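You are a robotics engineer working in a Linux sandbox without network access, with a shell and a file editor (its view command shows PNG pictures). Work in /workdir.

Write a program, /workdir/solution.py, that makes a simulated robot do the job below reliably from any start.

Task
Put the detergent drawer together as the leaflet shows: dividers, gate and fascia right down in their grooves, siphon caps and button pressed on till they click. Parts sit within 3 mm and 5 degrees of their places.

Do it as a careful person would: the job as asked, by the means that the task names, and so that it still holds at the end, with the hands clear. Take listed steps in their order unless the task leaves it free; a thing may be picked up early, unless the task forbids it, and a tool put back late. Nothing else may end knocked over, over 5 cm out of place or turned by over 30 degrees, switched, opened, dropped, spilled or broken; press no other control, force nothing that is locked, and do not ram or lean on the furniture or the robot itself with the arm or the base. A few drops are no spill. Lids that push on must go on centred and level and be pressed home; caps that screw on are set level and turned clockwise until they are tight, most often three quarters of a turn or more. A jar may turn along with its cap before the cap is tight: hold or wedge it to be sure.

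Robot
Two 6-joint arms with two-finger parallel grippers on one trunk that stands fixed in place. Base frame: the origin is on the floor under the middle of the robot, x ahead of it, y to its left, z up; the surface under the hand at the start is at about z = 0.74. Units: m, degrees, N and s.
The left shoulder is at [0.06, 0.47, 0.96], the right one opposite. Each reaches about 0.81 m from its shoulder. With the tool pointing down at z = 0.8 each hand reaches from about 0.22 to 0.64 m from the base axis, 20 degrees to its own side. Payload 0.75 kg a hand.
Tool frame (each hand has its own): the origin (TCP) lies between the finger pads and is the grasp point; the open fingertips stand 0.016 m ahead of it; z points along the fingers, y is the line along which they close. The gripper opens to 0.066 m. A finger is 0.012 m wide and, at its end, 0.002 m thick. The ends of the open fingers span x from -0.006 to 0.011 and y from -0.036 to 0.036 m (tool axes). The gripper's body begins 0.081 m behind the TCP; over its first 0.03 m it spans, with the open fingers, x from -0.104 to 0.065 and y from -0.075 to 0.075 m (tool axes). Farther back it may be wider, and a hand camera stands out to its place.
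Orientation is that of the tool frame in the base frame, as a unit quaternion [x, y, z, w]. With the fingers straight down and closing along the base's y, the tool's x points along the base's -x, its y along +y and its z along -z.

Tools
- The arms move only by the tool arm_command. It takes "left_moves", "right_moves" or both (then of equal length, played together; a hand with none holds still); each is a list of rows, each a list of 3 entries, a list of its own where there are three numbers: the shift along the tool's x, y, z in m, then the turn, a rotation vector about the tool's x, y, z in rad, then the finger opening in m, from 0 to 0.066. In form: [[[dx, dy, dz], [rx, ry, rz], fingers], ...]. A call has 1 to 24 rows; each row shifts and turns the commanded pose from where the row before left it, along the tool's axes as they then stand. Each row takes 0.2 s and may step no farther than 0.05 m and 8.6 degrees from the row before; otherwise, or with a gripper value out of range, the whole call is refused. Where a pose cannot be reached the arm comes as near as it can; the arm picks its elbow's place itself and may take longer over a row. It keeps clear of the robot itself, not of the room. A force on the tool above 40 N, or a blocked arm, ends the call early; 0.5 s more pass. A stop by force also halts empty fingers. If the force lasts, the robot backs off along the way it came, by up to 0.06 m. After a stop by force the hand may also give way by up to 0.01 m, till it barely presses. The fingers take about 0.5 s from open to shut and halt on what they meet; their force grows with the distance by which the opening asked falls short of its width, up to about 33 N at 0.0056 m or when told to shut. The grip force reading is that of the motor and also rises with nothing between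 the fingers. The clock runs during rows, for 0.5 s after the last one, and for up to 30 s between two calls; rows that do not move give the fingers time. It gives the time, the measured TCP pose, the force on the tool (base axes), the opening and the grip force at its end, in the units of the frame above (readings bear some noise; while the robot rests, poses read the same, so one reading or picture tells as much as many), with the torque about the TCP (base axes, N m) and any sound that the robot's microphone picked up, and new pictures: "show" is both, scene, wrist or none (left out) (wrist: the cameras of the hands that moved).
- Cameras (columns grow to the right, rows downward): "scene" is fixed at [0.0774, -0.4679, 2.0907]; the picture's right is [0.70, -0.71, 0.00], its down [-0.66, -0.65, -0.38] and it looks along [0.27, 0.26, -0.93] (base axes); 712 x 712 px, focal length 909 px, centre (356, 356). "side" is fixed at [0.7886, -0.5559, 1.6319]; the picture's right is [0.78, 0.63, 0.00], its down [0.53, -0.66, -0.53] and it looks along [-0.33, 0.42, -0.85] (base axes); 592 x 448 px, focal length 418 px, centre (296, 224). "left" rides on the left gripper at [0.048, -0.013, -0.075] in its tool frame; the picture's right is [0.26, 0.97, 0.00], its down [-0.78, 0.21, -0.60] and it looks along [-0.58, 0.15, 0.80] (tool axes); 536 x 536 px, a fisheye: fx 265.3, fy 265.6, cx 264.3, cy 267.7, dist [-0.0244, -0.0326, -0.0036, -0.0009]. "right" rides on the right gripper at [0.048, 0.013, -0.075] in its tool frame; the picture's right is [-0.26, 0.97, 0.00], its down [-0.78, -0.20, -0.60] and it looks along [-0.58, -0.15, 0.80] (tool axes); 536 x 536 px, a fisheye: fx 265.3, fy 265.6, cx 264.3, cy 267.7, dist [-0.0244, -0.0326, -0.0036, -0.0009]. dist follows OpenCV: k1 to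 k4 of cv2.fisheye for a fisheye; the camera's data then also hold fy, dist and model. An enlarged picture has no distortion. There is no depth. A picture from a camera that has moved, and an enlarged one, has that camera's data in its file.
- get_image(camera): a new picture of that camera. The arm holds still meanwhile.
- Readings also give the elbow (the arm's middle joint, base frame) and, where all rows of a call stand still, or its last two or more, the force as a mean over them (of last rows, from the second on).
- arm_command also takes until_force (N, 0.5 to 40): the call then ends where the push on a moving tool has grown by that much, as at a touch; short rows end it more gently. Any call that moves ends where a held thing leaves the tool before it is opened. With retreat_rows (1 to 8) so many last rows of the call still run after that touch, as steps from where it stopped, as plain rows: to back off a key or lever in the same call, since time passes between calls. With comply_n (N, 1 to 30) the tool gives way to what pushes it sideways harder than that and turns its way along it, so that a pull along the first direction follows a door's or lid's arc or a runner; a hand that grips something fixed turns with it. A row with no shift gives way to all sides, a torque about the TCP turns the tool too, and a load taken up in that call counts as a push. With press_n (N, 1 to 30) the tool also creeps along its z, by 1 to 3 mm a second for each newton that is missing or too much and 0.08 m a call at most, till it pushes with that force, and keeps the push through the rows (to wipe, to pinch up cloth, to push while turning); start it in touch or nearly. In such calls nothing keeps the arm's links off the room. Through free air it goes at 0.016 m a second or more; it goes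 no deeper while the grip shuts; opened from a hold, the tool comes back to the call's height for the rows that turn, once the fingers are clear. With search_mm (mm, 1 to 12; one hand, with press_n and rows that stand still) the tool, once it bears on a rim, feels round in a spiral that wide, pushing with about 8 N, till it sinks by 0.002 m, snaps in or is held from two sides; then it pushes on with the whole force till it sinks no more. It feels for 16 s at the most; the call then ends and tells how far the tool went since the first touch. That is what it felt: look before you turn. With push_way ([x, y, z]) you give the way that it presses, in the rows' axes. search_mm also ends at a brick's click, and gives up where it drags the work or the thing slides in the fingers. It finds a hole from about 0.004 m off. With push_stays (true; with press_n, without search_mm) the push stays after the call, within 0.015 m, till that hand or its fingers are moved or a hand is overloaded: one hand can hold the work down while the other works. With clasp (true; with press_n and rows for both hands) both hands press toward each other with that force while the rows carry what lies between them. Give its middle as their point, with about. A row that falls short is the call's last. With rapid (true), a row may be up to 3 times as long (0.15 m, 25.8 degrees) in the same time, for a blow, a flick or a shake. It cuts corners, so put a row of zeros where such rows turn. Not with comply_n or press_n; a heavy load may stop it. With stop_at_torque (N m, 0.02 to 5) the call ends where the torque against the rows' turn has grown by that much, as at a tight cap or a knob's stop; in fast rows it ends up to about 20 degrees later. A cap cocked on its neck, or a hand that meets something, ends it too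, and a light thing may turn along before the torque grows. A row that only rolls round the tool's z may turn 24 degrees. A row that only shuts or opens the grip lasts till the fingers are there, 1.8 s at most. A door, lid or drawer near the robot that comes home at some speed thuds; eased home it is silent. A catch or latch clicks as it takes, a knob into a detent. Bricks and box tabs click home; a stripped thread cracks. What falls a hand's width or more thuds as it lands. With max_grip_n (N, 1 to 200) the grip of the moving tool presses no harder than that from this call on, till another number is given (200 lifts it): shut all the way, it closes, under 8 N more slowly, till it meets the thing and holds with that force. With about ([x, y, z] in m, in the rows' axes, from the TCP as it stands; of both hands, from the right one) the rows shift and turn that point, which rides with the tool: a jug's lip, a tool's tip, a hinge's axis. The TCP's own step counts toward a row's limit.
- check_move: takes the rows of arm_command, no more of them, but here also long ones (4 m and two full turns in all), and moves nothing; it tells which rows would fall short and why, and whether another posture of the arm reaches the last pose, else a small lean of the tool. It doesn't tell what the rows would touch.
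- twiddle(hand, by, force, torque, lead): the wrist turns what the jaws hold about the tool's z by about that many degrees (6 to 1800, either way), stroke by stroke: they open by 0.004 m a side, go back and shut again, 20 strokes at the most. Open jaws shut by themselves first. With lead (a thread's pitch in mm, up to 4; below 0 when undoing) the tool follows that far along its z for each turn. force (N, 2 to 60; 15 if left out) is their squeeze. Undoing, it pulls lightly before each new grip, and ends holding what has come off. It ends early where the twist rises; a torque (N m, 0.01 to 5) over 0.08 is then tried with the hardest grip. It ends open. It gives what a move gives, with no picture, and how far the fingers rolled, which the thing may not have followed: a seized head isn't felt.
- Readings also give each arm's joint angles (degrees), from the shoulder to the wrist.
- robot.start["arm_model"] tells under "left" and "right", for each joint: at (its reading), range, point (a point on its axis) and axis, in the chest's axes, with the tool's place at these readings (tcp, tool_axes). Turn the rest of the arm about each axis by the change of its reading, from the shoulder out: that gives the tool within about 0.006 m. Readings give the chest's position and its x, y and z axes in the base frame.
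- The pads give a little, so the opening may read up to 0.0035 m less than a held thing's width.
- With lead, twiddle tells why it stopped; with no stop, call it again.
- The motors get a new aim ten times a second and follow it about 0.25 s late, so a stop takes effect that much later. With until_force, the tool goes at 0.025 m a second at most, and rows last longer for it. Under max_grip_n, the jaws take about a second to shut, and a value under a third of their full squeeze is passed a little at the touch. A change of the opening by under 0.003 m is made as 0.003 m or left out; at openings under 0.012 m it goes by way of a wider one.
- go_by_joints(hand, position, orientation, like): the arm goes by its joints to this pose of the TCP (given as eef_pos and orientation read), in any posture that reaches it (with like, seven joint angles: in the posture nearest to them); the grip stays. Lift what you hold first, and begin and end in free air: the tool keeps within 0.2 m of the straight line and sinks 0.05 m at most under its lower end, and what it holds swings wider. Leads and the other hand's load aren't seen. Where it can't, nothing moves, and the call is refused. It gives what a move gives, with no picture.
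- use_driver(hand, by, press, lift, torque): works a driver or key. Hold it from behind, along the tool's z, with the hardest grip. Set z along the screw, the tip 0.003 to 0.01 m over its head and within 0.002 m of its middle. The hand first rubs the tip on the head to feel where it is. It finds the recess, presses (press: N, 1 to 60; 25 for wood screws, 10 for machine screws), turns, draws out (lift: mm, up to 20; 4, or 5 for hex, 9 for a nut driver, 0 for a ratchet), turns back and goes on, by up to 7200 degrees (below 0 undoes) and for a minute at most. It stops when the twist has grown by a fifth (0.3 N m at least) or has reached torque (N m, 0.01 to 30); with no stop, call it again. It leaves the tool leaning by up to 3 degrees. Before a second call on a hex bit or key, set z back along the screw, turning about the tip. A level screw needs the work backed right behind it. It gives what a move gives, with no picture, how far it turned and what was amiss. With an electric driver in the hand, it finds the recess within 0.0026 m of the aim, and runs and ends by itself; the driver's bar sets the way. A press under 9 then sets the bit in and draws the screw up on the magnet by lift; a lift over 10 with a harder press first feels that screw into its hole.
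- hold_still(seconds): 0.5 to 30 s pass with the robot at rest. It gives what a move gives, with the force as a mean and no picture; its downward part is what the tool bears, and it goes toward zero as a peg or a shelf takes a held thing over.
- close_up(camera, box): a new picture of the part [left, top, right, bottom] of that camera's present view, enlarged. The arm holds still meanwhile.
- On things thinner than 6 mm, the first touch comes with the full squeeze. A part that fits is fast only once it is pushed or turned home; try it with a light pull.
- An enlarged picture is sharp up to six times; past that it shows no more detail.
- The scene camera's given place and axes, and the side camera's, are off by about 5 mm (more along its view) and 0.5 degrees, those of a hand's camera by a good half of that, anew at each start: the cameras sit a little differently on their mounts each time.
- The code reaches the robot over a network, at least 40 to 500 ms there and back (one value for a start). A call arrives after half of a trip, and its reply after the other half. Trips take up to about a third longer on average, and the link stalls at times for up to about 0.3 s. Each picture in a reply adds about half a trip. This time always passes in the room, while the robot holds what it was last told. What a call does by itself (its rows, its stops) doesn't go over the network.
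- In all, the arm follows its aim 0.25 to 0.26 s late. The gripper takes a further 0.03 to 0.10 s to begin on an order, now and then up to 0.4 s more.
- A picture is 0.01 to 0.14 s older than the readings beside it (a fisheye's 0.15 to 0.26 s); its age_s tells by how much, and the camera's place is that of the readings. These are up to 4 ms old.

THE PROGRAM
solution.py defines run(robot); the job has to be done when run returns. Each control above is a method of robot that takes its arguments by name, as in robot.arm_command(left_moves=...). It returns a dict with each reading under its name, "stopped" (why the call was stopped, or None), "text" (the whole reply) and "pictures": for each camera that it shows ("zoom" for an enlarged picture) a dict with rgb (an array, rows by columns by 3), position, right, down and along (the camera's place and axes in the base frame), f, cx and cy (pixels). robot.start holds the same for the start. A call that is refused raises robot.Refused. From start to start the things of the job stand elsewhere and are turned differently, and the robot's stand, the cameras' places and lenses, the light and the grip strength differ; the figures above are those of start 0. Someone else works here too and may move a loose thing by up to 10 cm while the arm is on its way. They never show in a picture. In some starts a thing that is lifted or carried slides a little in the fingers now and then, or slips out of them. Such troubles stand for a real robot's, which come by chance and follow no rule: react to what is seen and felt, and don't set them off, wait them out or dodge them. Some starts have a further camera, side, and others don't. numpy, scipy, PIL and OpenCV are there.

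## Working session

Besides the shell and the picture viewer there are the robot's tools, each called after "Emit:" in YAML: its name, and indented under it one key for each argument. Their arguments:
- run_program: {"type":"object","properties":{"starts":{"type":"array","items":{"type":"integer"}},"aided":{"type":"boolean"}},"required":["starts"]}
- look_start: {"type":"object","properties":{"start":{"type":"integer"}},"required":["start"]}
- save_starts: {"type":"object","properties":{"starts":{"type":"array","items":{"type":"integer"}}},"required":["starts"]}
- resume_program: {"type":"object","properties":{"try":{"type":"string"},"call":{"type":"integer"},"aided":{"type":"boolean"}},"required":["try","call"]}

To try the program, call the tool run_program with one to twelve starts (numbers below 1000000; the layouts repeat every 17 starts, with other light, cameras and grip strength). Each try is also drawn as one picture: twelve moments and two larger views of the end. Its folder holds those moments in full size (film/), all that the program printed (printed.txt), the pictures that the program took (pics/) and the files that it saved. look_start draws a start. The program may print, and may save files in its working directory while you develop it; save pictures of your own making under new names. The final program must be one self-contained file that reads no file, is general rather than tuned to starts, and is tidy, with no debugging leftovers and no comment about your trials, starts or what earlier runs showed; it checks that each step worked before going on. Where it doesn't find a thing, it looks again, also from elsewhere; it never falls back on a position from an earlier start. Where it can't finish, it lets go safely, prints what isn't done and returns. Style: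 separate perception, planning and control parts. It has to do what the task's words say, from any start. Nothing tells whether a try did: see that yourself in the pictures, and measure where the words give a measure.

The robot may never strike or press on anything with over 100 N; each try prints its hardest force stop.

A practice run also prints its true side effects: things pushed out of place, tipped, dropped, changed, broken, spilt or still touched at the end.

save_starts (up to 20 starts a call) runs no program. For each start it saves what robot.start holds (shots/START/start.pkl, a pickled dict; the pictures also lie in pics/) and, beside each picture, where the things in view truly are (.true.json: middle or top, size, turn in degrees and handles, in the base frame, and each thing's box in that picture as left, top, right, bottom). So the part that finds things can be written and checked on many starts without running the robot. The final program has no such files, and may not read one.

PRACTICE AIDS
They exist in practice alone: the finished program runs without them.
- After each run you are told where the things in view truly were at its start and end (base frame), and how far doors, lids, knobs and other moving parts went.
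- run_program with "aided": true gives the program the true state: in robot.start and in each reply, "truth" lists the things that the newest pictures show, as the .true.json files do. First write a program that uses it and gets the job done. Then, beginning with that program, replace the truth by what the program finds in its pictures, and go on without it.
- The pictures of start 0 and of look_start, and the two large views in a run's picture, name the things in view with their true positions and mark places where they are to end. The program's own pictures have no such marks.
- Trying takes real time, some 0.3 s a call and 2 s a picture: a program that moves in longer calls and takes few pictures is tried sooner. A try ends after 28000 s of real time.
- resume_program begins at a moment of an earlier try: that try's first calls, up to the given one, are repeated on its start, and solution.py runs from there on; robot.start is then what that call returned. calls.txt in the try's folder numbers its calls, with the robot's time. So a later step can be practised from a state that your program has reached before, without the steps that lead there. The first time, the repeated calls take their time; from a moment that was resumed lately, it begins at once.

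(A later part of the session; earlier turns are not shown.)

View /workdir/view/a.png

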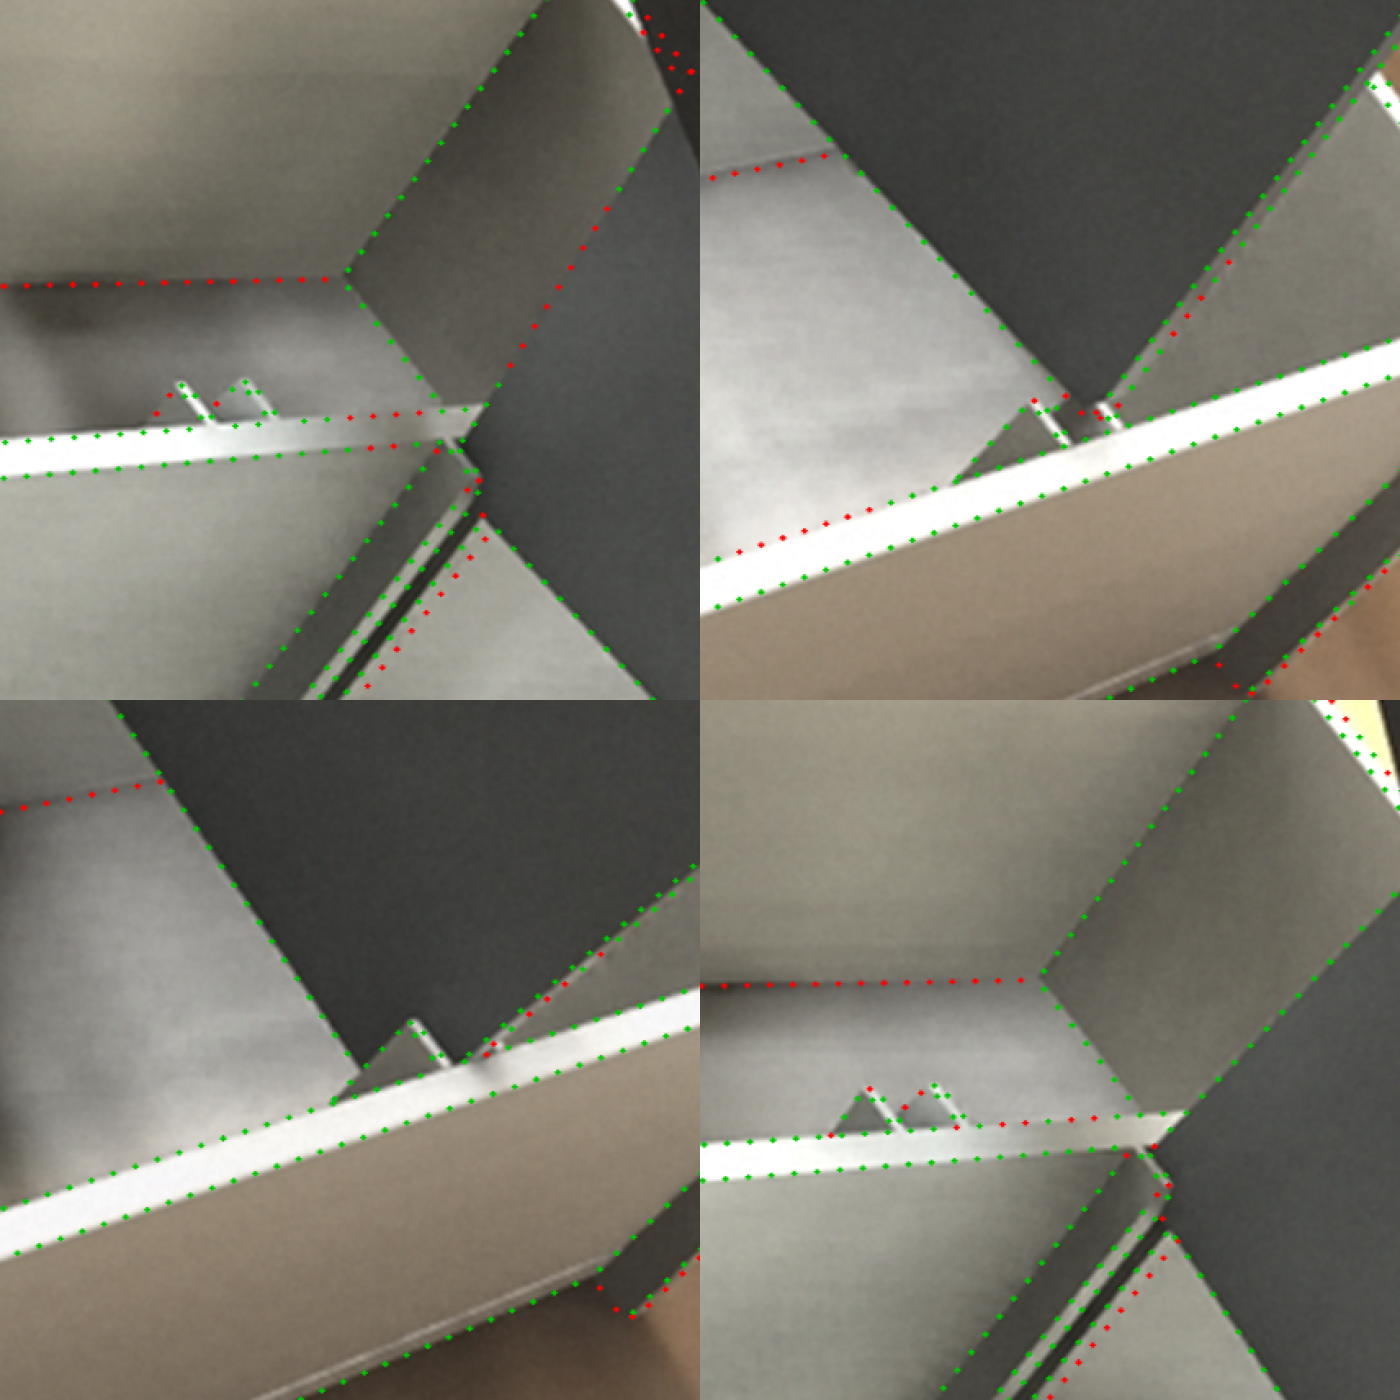

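```bash
cd /workdir && wc -l src/* && cat src/70_job.py
```

```text
    10 src/00_head.py
    50 src/05_dev.py
   135 src/10_geometry.py
    72 src/20_kinematics.py
   175 src/25_shapes.py
   124 src/27_gripper.py
   402 src/30_edges.py
    64 src/35_calibration.py
   107 src/40_cameras.py
   408 src/45_survey.py
   269 src/47_world.py
   247 src/50_planning.py
   449 src/55_stations.py
   164 src/60_arm.py
   472 src/70_job.py
  3148 total
# ======================================================================================
# Control: the job
# ======================================================================================

WATCH_FROM = 0
HEDGES = ((0, 0), (0, 0), (-2.5, 0), (2.5, 0), (0, 1.8), (0, -1.8), (-4.5, 0), (4.5, 0))


class Job:
    def __init__(self, robot):
        self.robot, self.world = robot, World(robot)
        self.arms = [Arm(robot, "left"), Arm(robot, "right")]
        self.arms[0].partner, self.arms[1].partner = self.arms[::-1]
        self.steps, self.upset = leaflet_steps(), False

    # ---- getting about ----

    def go(self, arm, goal):
        """Takes one tool to a pose, with the other one out of the way."""
        if goal is not arm.rest:
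            self.park(arm.partner)
        relief, arm.bound_for = Relief(self.world.obstacles()), goal
        goal = shifted(goal, Z * np.clip(relief.rise(goal[None], arm.opening, 4)[0] + 0.006, 0, 0.1))
        arm.trim = np.zeros(6)
        arm.follow(plan_way(arm, goal, relief), exact=False)

    def park(self, arm):
        if gap(arm.tool(), arm.rest)[0] > 0.04:
            self.go(arm, arm.rest)

    def find_mount(self, arm):
        views, widths = [], []
        for opening in (0.02, 0.045):
            arm.grip(opening)
            views.append(arm.camera.view(apply(arm.tool(), box((-0.02, 0.02), (-0.035, 0.035), (0, 0.02))), arm.width))
            widths.append(arm.width)
        arm.camera.find_mount(views, widths)

    def see(self, arm, points, thing, **options):
        """Looks, and makes sure that a thing is there."""
        clear = 0.18 if thing.name == "button" else 0.28
        views = self.world.look(arm, points, **options)
        if thing.score < clear and "sought" not in options:
            views = self.world.look(arm, points, sought=thing, **options)
        if thing.score < clear:
            raise Trouble("the %s is not where it was" % thing.name)
        return views

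    def post_watcher(self, holder):
        """Brings the free hand to where it sees the held part from the side; tells whether it got there."""
        watcher, drawer = holder.partner, self.world.drawer
        way = not watcher.holds and plan_side_view(watcher, holder, Relief(self.world.obstacles()))
        if not way:
            return False
        watcher.opening = WIDEST
        try:
            watcher.follow(way)
        except Trouble as trouble:
            note("watcher stopped", trouble)  #DEV
            self.free_hand(watcher)
            return False
        self.world.look(watcher, drawer.corners())
        return drawer.score > 0.35

    # ---- taking and letting go ----

    def inspect(self, plan):
        """Has a close look at what is to be taken."""
        arm, thing = plan.arm, plan.thing
        arm.grip(WIDEST)
        self.go(arm, shifted(thing.pose() @ plan.grip, 0.07 * Z))
        region = cube(apply(thing.pose(), plan.grip[:3, 3]), 0.07)
        if thing.name in ("cap", "button"):
            self.world.look(arm, region, sought=thing)
            region = cube(thing.middle(), 0.035)
        self.see(arm, region, thing, sought=thing, doubted=True)
        if thing.name == "cap" and thing.lies():
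            self.see_ends(arm, thing)
        thing.square_up()

    def see_ends(self, arm, cap):
        """Looks at a lying cap from beyond either end till it is clear which one is open."""
        for tool in plan_end_views(arm, cap):
            if cap.certainty < 0.7:
                self.go(arm, tool)
                self.world.look(arm, cube(cap.middle(), 0.06), cap.corners(), sought=cap, doubted=True)

    def take(self, plan):
        """Shuts the fingers on a thing, unless a last look shows that it lies otherwise; tells whether it did."""
        arm, thing, world = plan.arm, plan.thing, self.world
        note("take", thing.name, arm.side, round(plan.quality, 2), "lean", lean(thing.pose() @ plan.grip).round(), plan.grip[:3, 3] / MM, plan.width, plan.room)  #DEV

        def grip(height=0.0):
            return shifted(thing.pose() @ plan.grip, height * Z)

        def look(**options):
            self.see(arm, cube(apply(grip(), FINGERTIP), 0.035), thing, **options)

        if (np.array(gap(arm.tool(), grip(0.07))) > (0.015, 5)).any():
            self.go(arm, grip(0.07))
        arm.grip(plan.width + plan.room)
        arm.line(grip(0.028))
        expected = grip()
        look(sought=thing, doubted=thing.score < 0.45 or thing.name in ("button", "fascia"))
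        if (np.array(gap(expected, grip())) > (0.02, 15)).any() or Relief(world.obstacles()).hand_rise(grip()[None], 0) > 0:
            note("lies otherwise", gap(expected, grip()))  #DEV
            arm.lift(0.045)
            return False
        clear = max(thing.corners()[:, 2].max() - apply(grip(), FINGERTIP)[2], 0.004) + 0.004
        arm.aim(grip(min(clear, 0.018)), -Z, FINGERTIP, 0.8)
        look()
        if not self.lower_fingers(arm, grip()):
            raise Trouble("the fingers do not get to the %s" % thing.name)
        arm.grip(0)
        note("gripped", difference(arm.tool() @ pose(FINGERTIP), grip() @ pose(FINGERTIP))[:3] / MM, arm.width)  #DEV
        if not arm.has(plan.width):
            arm.grip(plan.width + plan.room)
            raise Trouble("the fingers missed the %s" % thing.name)
        thing.grip, thing.may_seat, arm.holds, arm.held_width = plan.grip, plan.seats, thing, plan.width
        thing.as_gripped = thing.between_pads(inverse(arm.tool()) @ thing.pose())
        thing.attach(arm.frame, thing.as_gripped)
        return True

    @staticmethod
    def lower_fingers(arm, goal):
        """Brings the open fingers down to a pose, or onto the floor just above it; tells whether they got there."""
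        trim, height, short = arm.trim, 0.0, 0.0
        for tries in range(8):
            miss = arm.aim(shifted(goal, height * Z), -Z, FINGERTIP, 0.6)
            if np.abs(miss @ goal[:3, :3]).max() < (1.1 + tries / 6) * MM or norm(miss) > 0.005 and norm(arm.force()) > 18:
                break
            if short > 0.0015 and -miss[2] > 0.75 * short:
                arm.trim, height, short = trim, height - miss[2], 0.0
                note("floor", height / MM)  #DEV
                if height > 0.0045:
                    return False
            else:
                short = -miss[2]
        return norm(miss) < 0.004

    def pick_up(self, plan):
        arm, thing = plan.arm, plan.thing
        if not self.take(plan):
            return False
        arm.lift(0.04, 0.04)
        self.world.look(arm, cube(thing.middle(), 0.06), thing.corners(), sought=thing, aloft=True)
        if not arm.has(plan.width):
            raise Trouble("the %s slipped from the fingers" % thing.name)
        return True

    def let_go(self, arm, parent=None):
        """Opens the fingers and lifts them off; what they held is then fixed to the parent frame."""
        thing = arm.holds
        T = thing.pose() if parent is None else inverse(parent.world()) @ thing.pose()
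        thing.attach(parent, T)
        thing.grip, arm.holds = None, None
        arm.grip(arm.held_width + ROOM_TO_LEAVE)
        arm.lift(0.035)

    # ---- the three kinds of move ----

    def slide(self, plan):
        """Slides the drawer along the table."""
        arm, drawer = plan.arm, plan.thing
        note("slide to", plan.goal[:2, 3], heading(plan.goal[:3, 0]), len(plan.way))  #DEV
        if not self.take(plan):
            return
        start = drawer.pose()
        tools = [shifted(T, 0.0015 * Z) @ inverse(drawer.frame.T) for T in [start] + plan.way[1:]]
        arm.follow([arm.calibration.joints_for(between(a, b, share)) for a, b in zip(tools, tools[1:]) for share in (1 / 3, 2 / 3, 1)])
        self.let_go(arm)
        drawer.frame.T = flat_pose(*drawer.pose()[:2, 3], TABLE, heading(drawer.pose()[:3, 0]))
        arm.grip(WIDEST)
        self.see(arm, drawer.corners(), drawer, sought=drawer)
        note("slid to", drawer.pose()[:2, 3], heading(drawer.pose()[:3, 0]))  #DEV

    def set_down(self, plan):
        """Puts the held part on the table, to take it anew."""
        arm, thing, world = plan.arm, plan.thing, self.world
        note("set down at", plan.goal[:3, 3], plan.goal[2, :3])  #DEV

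        def tool(height):
            return shifted(plan.goal, height * Z) @ inverse(thing.frame.T)

        self.go(arm, tool(0.03))
        world.look(arm, cube(thing.middle() - 0.03 * Z, 0.1), thing.corners(), sought=thing, aloft=True)
        arm.aim(tool(0.006), -Z, FINGERTIP, 0.9)
        arm.aim(tool(-0.001), -Z, FINGERTIP, 0.0, back=0.009)
        self.let_go(arm)
        thing.frame.T = come_to_rest(thing.kind, turned(thing.pose(), level(thing.pose()), thing.middle()), world.boards)
        arm.grip(WIDEST)
        self.see(arm, cube(thing.middle(), 0.1), thing, sought=thing, doubted=True)
        thing.square_up()

    def insert(self, step, plan):
        """Starts the held part in its guide, slides it down as far as the fingers have room, and lets go."""
        arm, thing, drawer = plan.arm, plan.thing, self.world.drawer
        entry = Entry(step, plan, drawer)

        def look(**options):
            views = self.see(arm, entry.region(), drawer, detail=entry.detail(), **options)
            if watched and entry.depth() < 0.01:
                self.world.watch(arm.partner, thing, views[-1])
            note("rel", (entry.feet_from(entry.goal) - step.entry * Z).ravel() / MM, round(entry.off_line(), 1))  #DEV
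            if not arm.has(arm.held_width):
                raise Trouble("the %s slipped from the fingers" % thing.name)

        step.goal = entry.goal
        for each in self.arms:
            each.heard_click = False
        self.go(arm, entry.tool_aloft())
        checkpoint(self, "hover", plan=plan)  #DEV
        watched = False
        for attempt, hedge in enumerate(HEDGES):
            if attempt == WATCH_FROM:
                watched = self.post_watcher(arm)
            look(sought=drawer, aloft=not watched)
            thing.may_seat &= gap(thing.frame.T, thing.as_gripped)[1] < 25
            if not thing.may_seat:
                raise Trouble("the %s is not the right way round in the fingers" % thing.name)
            entry.hedge(*hedge)
            self.line_up(arm, entry, look)
            if self.enter(arm, entry, look) and self.descend(arm, entry, look):
                break
            arm.lift(max(entry.depth(), 0) + 0.02, 0.03)
            arm.line(entry.tool_aloft())
        else:
            step.failures += 1
            thing.may_seat = step.failures % 2 == 1 and thing.name != "cap"
            raise Trouble("the %s does not enter its guide" % step.name)
        self.let_go(arm, drawer.frame)
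        thing.frame.T, thing.seated, step.thing = step.goal, True, thing
        self.park(arm.partner)
        checkpoint(self, "released", plan=plan)  #DEV

    @staticmethod
    def line_up(arm, entry, look):
        """Comes at the guide anew till the part stands just before it, and in line with it."""
        pivot = apply(entry.thing.frame.T, entry.feet.mean(0))
        arm.aim(entry.tool_before(0.009), entry.way(), pivot, 0.9)
        look()
        for tries in range(14):
            arm.aim(entry.tool_before(0.003 / -entry.approach.way[2]), entry.way(), pivot, 0.45)
            if entry.off_line() < 1 + tries / 14:
                look()
                if entry.off_line() < 1.15 + tries / 14:
                    return

    @staticmethod
    def enter(arm, entry, look):
        """Goes on into the mouth of the guide; tells whether the part is in it."""
        arm.advance(entry.way() * (entry.feet_from(entry.mouth)[0, 2] + entry.approach.depth) / -entry.approach.way[2])
        look(sought=entry.drawer)
        for least in (-0.001, 0.0025, 0.0035):
            if entry.depth() < 0.0015 and entry.depths().max() > least and not entry.tips_over():
                arm.advance(-0.003 * Z)
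                look()
        return entry.depth() > 0.0015 and entry.in_guide()

    def descend(self, arm, entry, look):
        """Slides the part down as far as the fingers have room; tells whether it may be let go."""
        step, around = entry.step, Relief(self.world.obstacles())
        rise = max(around.rise(entry.tool_for(entry.goal)[None], arm.held_width + room, 2)[0] for room in (0, ROOM_TO_LEAVE))
        rise = np.clip(rise, step.rests_at + 0.0005, step.release)
        note("down", rise)  #DEV
        if step.clicks:
            arm.advance(Z * min(rise + entry.depth() - step.entry, 0))
            look()  #DEV
            return True
        arm.line(entry.tool_for(shifted(entry.goal, rise * Z)), 0.02)
        look(sought=entry.drawer)
        return entry.depth() > min(0.012, 0.3 * step.entry) and entry.in_guide()

    # ---- making sure ----

    def off_seat(self, arm, thing, seat):
        """Looks at a part in the drawer; tells how far it is from its seat: sideways and at its highest corner."""
        drawer, thing.frame.T = self.world.drawer, seat
        self.see(arm, cube(thing.middle(), 0.06), drawer, sought=drawer, checked=thing)
        moves = apply(thing.frame.T, thing.kind.corners) - apply(seat, thing.kind.corners)
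        note("off seat", thing.name, round(thing.score, 2), moves.mean(0) / MM, moves[:, 2].max() / MM)  #DEV
        return norm(moves.mean(0)[:2]), moves[:, 2].max()

    def clicked(self):
        return any(arm.heard_click for arm in self.arms)

    def press(self, step):
        """Pushes a part down with the shut fingertips, harder till it is home; tells the arm, and whether it is."""
        world, thing = self.world, step.thing

        def top():
            return apply(thing.pose(), thing.kind.top)

        def over(height):
            return shifted(tool, top() + height * Z - apply(tool, FINGERTIP))

        arm, tool = plan_press(self.arms, thing, Relief(world.obstacles()))
        self.go(arm, over(0.035))
        arm.grip(0)
        self.off_seat(arm, thing, step.goal)
        arm.aim(over(0.012), -Z, FINGERTIP, 0.8)
        self.see(arm, cube(top(), 0.05), world.drawer)
        for tries in range(6):
            arm.aim(over(0.004), -Z, FINGERTIP, 0.6)
            if norm((apply(arm.tool(), FINGERTIP) - top())[:2]) < (1.3 + tries / 3) * MM:
                break
        before = apply(arm.tool(), FINGERTIP)  #DEV
        for force in (9, 16, 23, 30) if step.clicks else (6, 12, 18):
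            arm.press(force, 2)
            proud = (apply(arm.tool(), FINGERTIP) - apply(world.drawer.pose() @ step.goal, thing.kind.top))[2]
            note("pressed", force, lean(tool).round(), (apply(arm.tool(), FINGERTIP) - before) / MM, arm.force(), "proud", round(proud / MM, 1))  #DEV
            home = self.clicked() if step.clicks else proud < 0.004
            if home:
                break
        arm.advance(0.05 * Z, 0.05)
        arm.anchor()
        arm.line(over(0.035), exact=False)
        return arm, home

    def secure(self, arm, step):
        """Checks the part that was put in, and presses it home if it needs that.

        Seen from above, a plate's height is known only roughly; in doubt it is pressed and felt.
        """
        felt_home = False
        for tries in range(3):
            if tries or not arm:
                arm, felt_home = self.press(step)
            aside, above = self.off_seat(arm, step.thing, step.goal)
            looks_home = step.thing.score > 0.2 and aside < 0.002 and above < max(0.002, 0.16 * step.entry * felt_home)
            if self.clicked() if step.clicks else looks_home:
                step.thing.frame.T, step.done = step.goal, True
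                return
        raise Trouble("the %s is not right down" % step.name)

    def look_in_seat(self, step):
        """A part that was lost over its guide may have dropped into it."""
        world, thing = self.world, Thing(step.name, step.goal)
        thing.attach(world.drawer.frame, step.goal)
        thing.seated = True
        others = [t for t in world.things if t.seated or t.name != step.name or norm(t.middle() - thing.middle()) > 0.03]
        arm, tool = plan_press(self.arms, thing, Relief(world.obstacles()))
        arm.grip(WIDEST)
        self.go(arm, shifted(tool, 0.04 * Z))
        before, world.things = world.things, others + [thing]
        try:
            if self.off_seat(arm, thing, step.goal)[0] < 0.002 and thing.score > 0.35:
                step.thing = thing
        finally:
            if not step.thing:
                world.things = before
        step.goal = step.thing and step.goal

    # ---- the whole ----

    def do(self, step):
        """Gets a step's part into the drawer, sliding that or setting the part down on the way if need be."""
        done = []
        while len(done) < 10:
            what, plan = plan_next(self.world, self.arms, self.steps, step, done)
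            done.append(what)
            if what == "slide":
                self.inspect(plan)
                self.slide(plan)
                continue
            if not plan.arm.holds:
                self.inspect(plan)
                aim = step if what == "seat" else None
                plan = plan_again(self.world, plan, aim)
                plan = plan and self.pick_up(plan) and plan_again(self.world, plan, aim)
            if plan and what != "seat":
                self.set_down(plan)
            elif plan:
                self.insert(step, plan)
                self.secure(plan.arm, step)
                checkpoint(self, "done " + step.name)  #DEV
                return
        raise Trouble("the %s does not get to its place" % step.name)

    def make_sure_of(self, name):
        """Sees to it that a loose part of this name is known; looks again, more closely and from elsewhere."""
        world, parts = self.world, [step.name for step in self.steps]

        if not world.loose(name):
            self.start_afresh(zoom=5)
        for arm, tool in plan_search(world, self.arms) if not world.loose(name) else ():
            arm.grip(WIDEST)
            self.go(arm, tool)
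            world.search_from(arm, parts)
            if world.loose(name):
                break
        if not world.loose(name):
            raise Trouble("the %s is nowhere to be seen" % name)

    def prepare(self):
        for arm in self.arms:
            arm.anchor()
            self.find_mount(arm)
            self.park(arm)
        self.world.survey([step.name for step in self.steps])

    def free_hand(self, arm):
        """After a mishap: lifts a hand clear; it keeps a part that it still holds."""
        if not arm.anchored:
            arm.anchor()
        thing = arm.holds
        if thing and (thing.name == "drawer" or not arm.has(arm.held_width)):
            self.let_go(arm)
        elif not thing and arm.width > arm.opening + 0.0007:
            arm.grip(arm.width + ROOM_TO_LEAVE)
        if apply(arm.tool(), FINGERTIP)[2] < TABLE + 0.12:
            arm.lift(0.06, 0.04)
        self.park(arm)

    def start_afresh(self, zoom=3):
        for arm in sorted(self.arms, key=lambda arm: -arm.tool()[2, 3]):
            self.free_hand(arm)
        self.world.survey([step.name for step in self.steps], zoom)

    def put_away(self):
        """Sets down whatever part is in a hand."""
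        for arm in self.arms:
            if arm.holds:
                plan = plan_putting_away(self.world, arm)
                self.set_down(plan)

    def persist(self, action, tries):
        """Tries an action till it goes through, starting afresh after each mishap; tells whether it did."""
        for attempt in range(tries):
            try:
                if self.upset:
                    self.start_afresh(zoom=3 + attempt // 2 % 2)
                self.upset = False
                action()
                return True
            except Exception as trouble:
                if not isinstance(trouble, Trouble): note(__import__("traceback").format_exc())  #DEV
                note("TROUBLE", trouble)  #DEV
                print(trouble)
                self.upset = True
                for arm in self.arms:
                    arm.snags += [arm.bound_for] * (arm.bound_for is not arm.rest)
                    arm.bound_for = arm.rest
                checkpoint(self, "trouble")  #DEV
        return False

    def carry_out(self, step):
        if step.goal is not None and not step.thing and not any(arm.holds for arm in self.arms):
            self.look_in_seat(step)
        if step.thing:
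            plan = step.name == "fascia" and plan_freeing(self.world, self.arms, step)
            if plan:
                self.inspect(plan)
                self.slide(plan)
            self.secure(None, step)
        else:
            self.make_sure_of(step.name)
            self.do(step)

    def run(self):
        self.persist(self.prepare, 3)
        checkpoint(self, "surveyed")  #DEV
        self.carry_on()

    def carry_on(self):
        for step in self.steps:
            if not step.done and not self.persist(lambda: self.carry_out(step), 6):  #DEV
                break
        self.persist(self.put_away, 3)
        self.persist(self.start_afresh, 2)
        missing = [step.name for step in self.steps if not step.done]
        print("Not done: " + ", ".join(missing) if missing else "The drawer is put together.")
```

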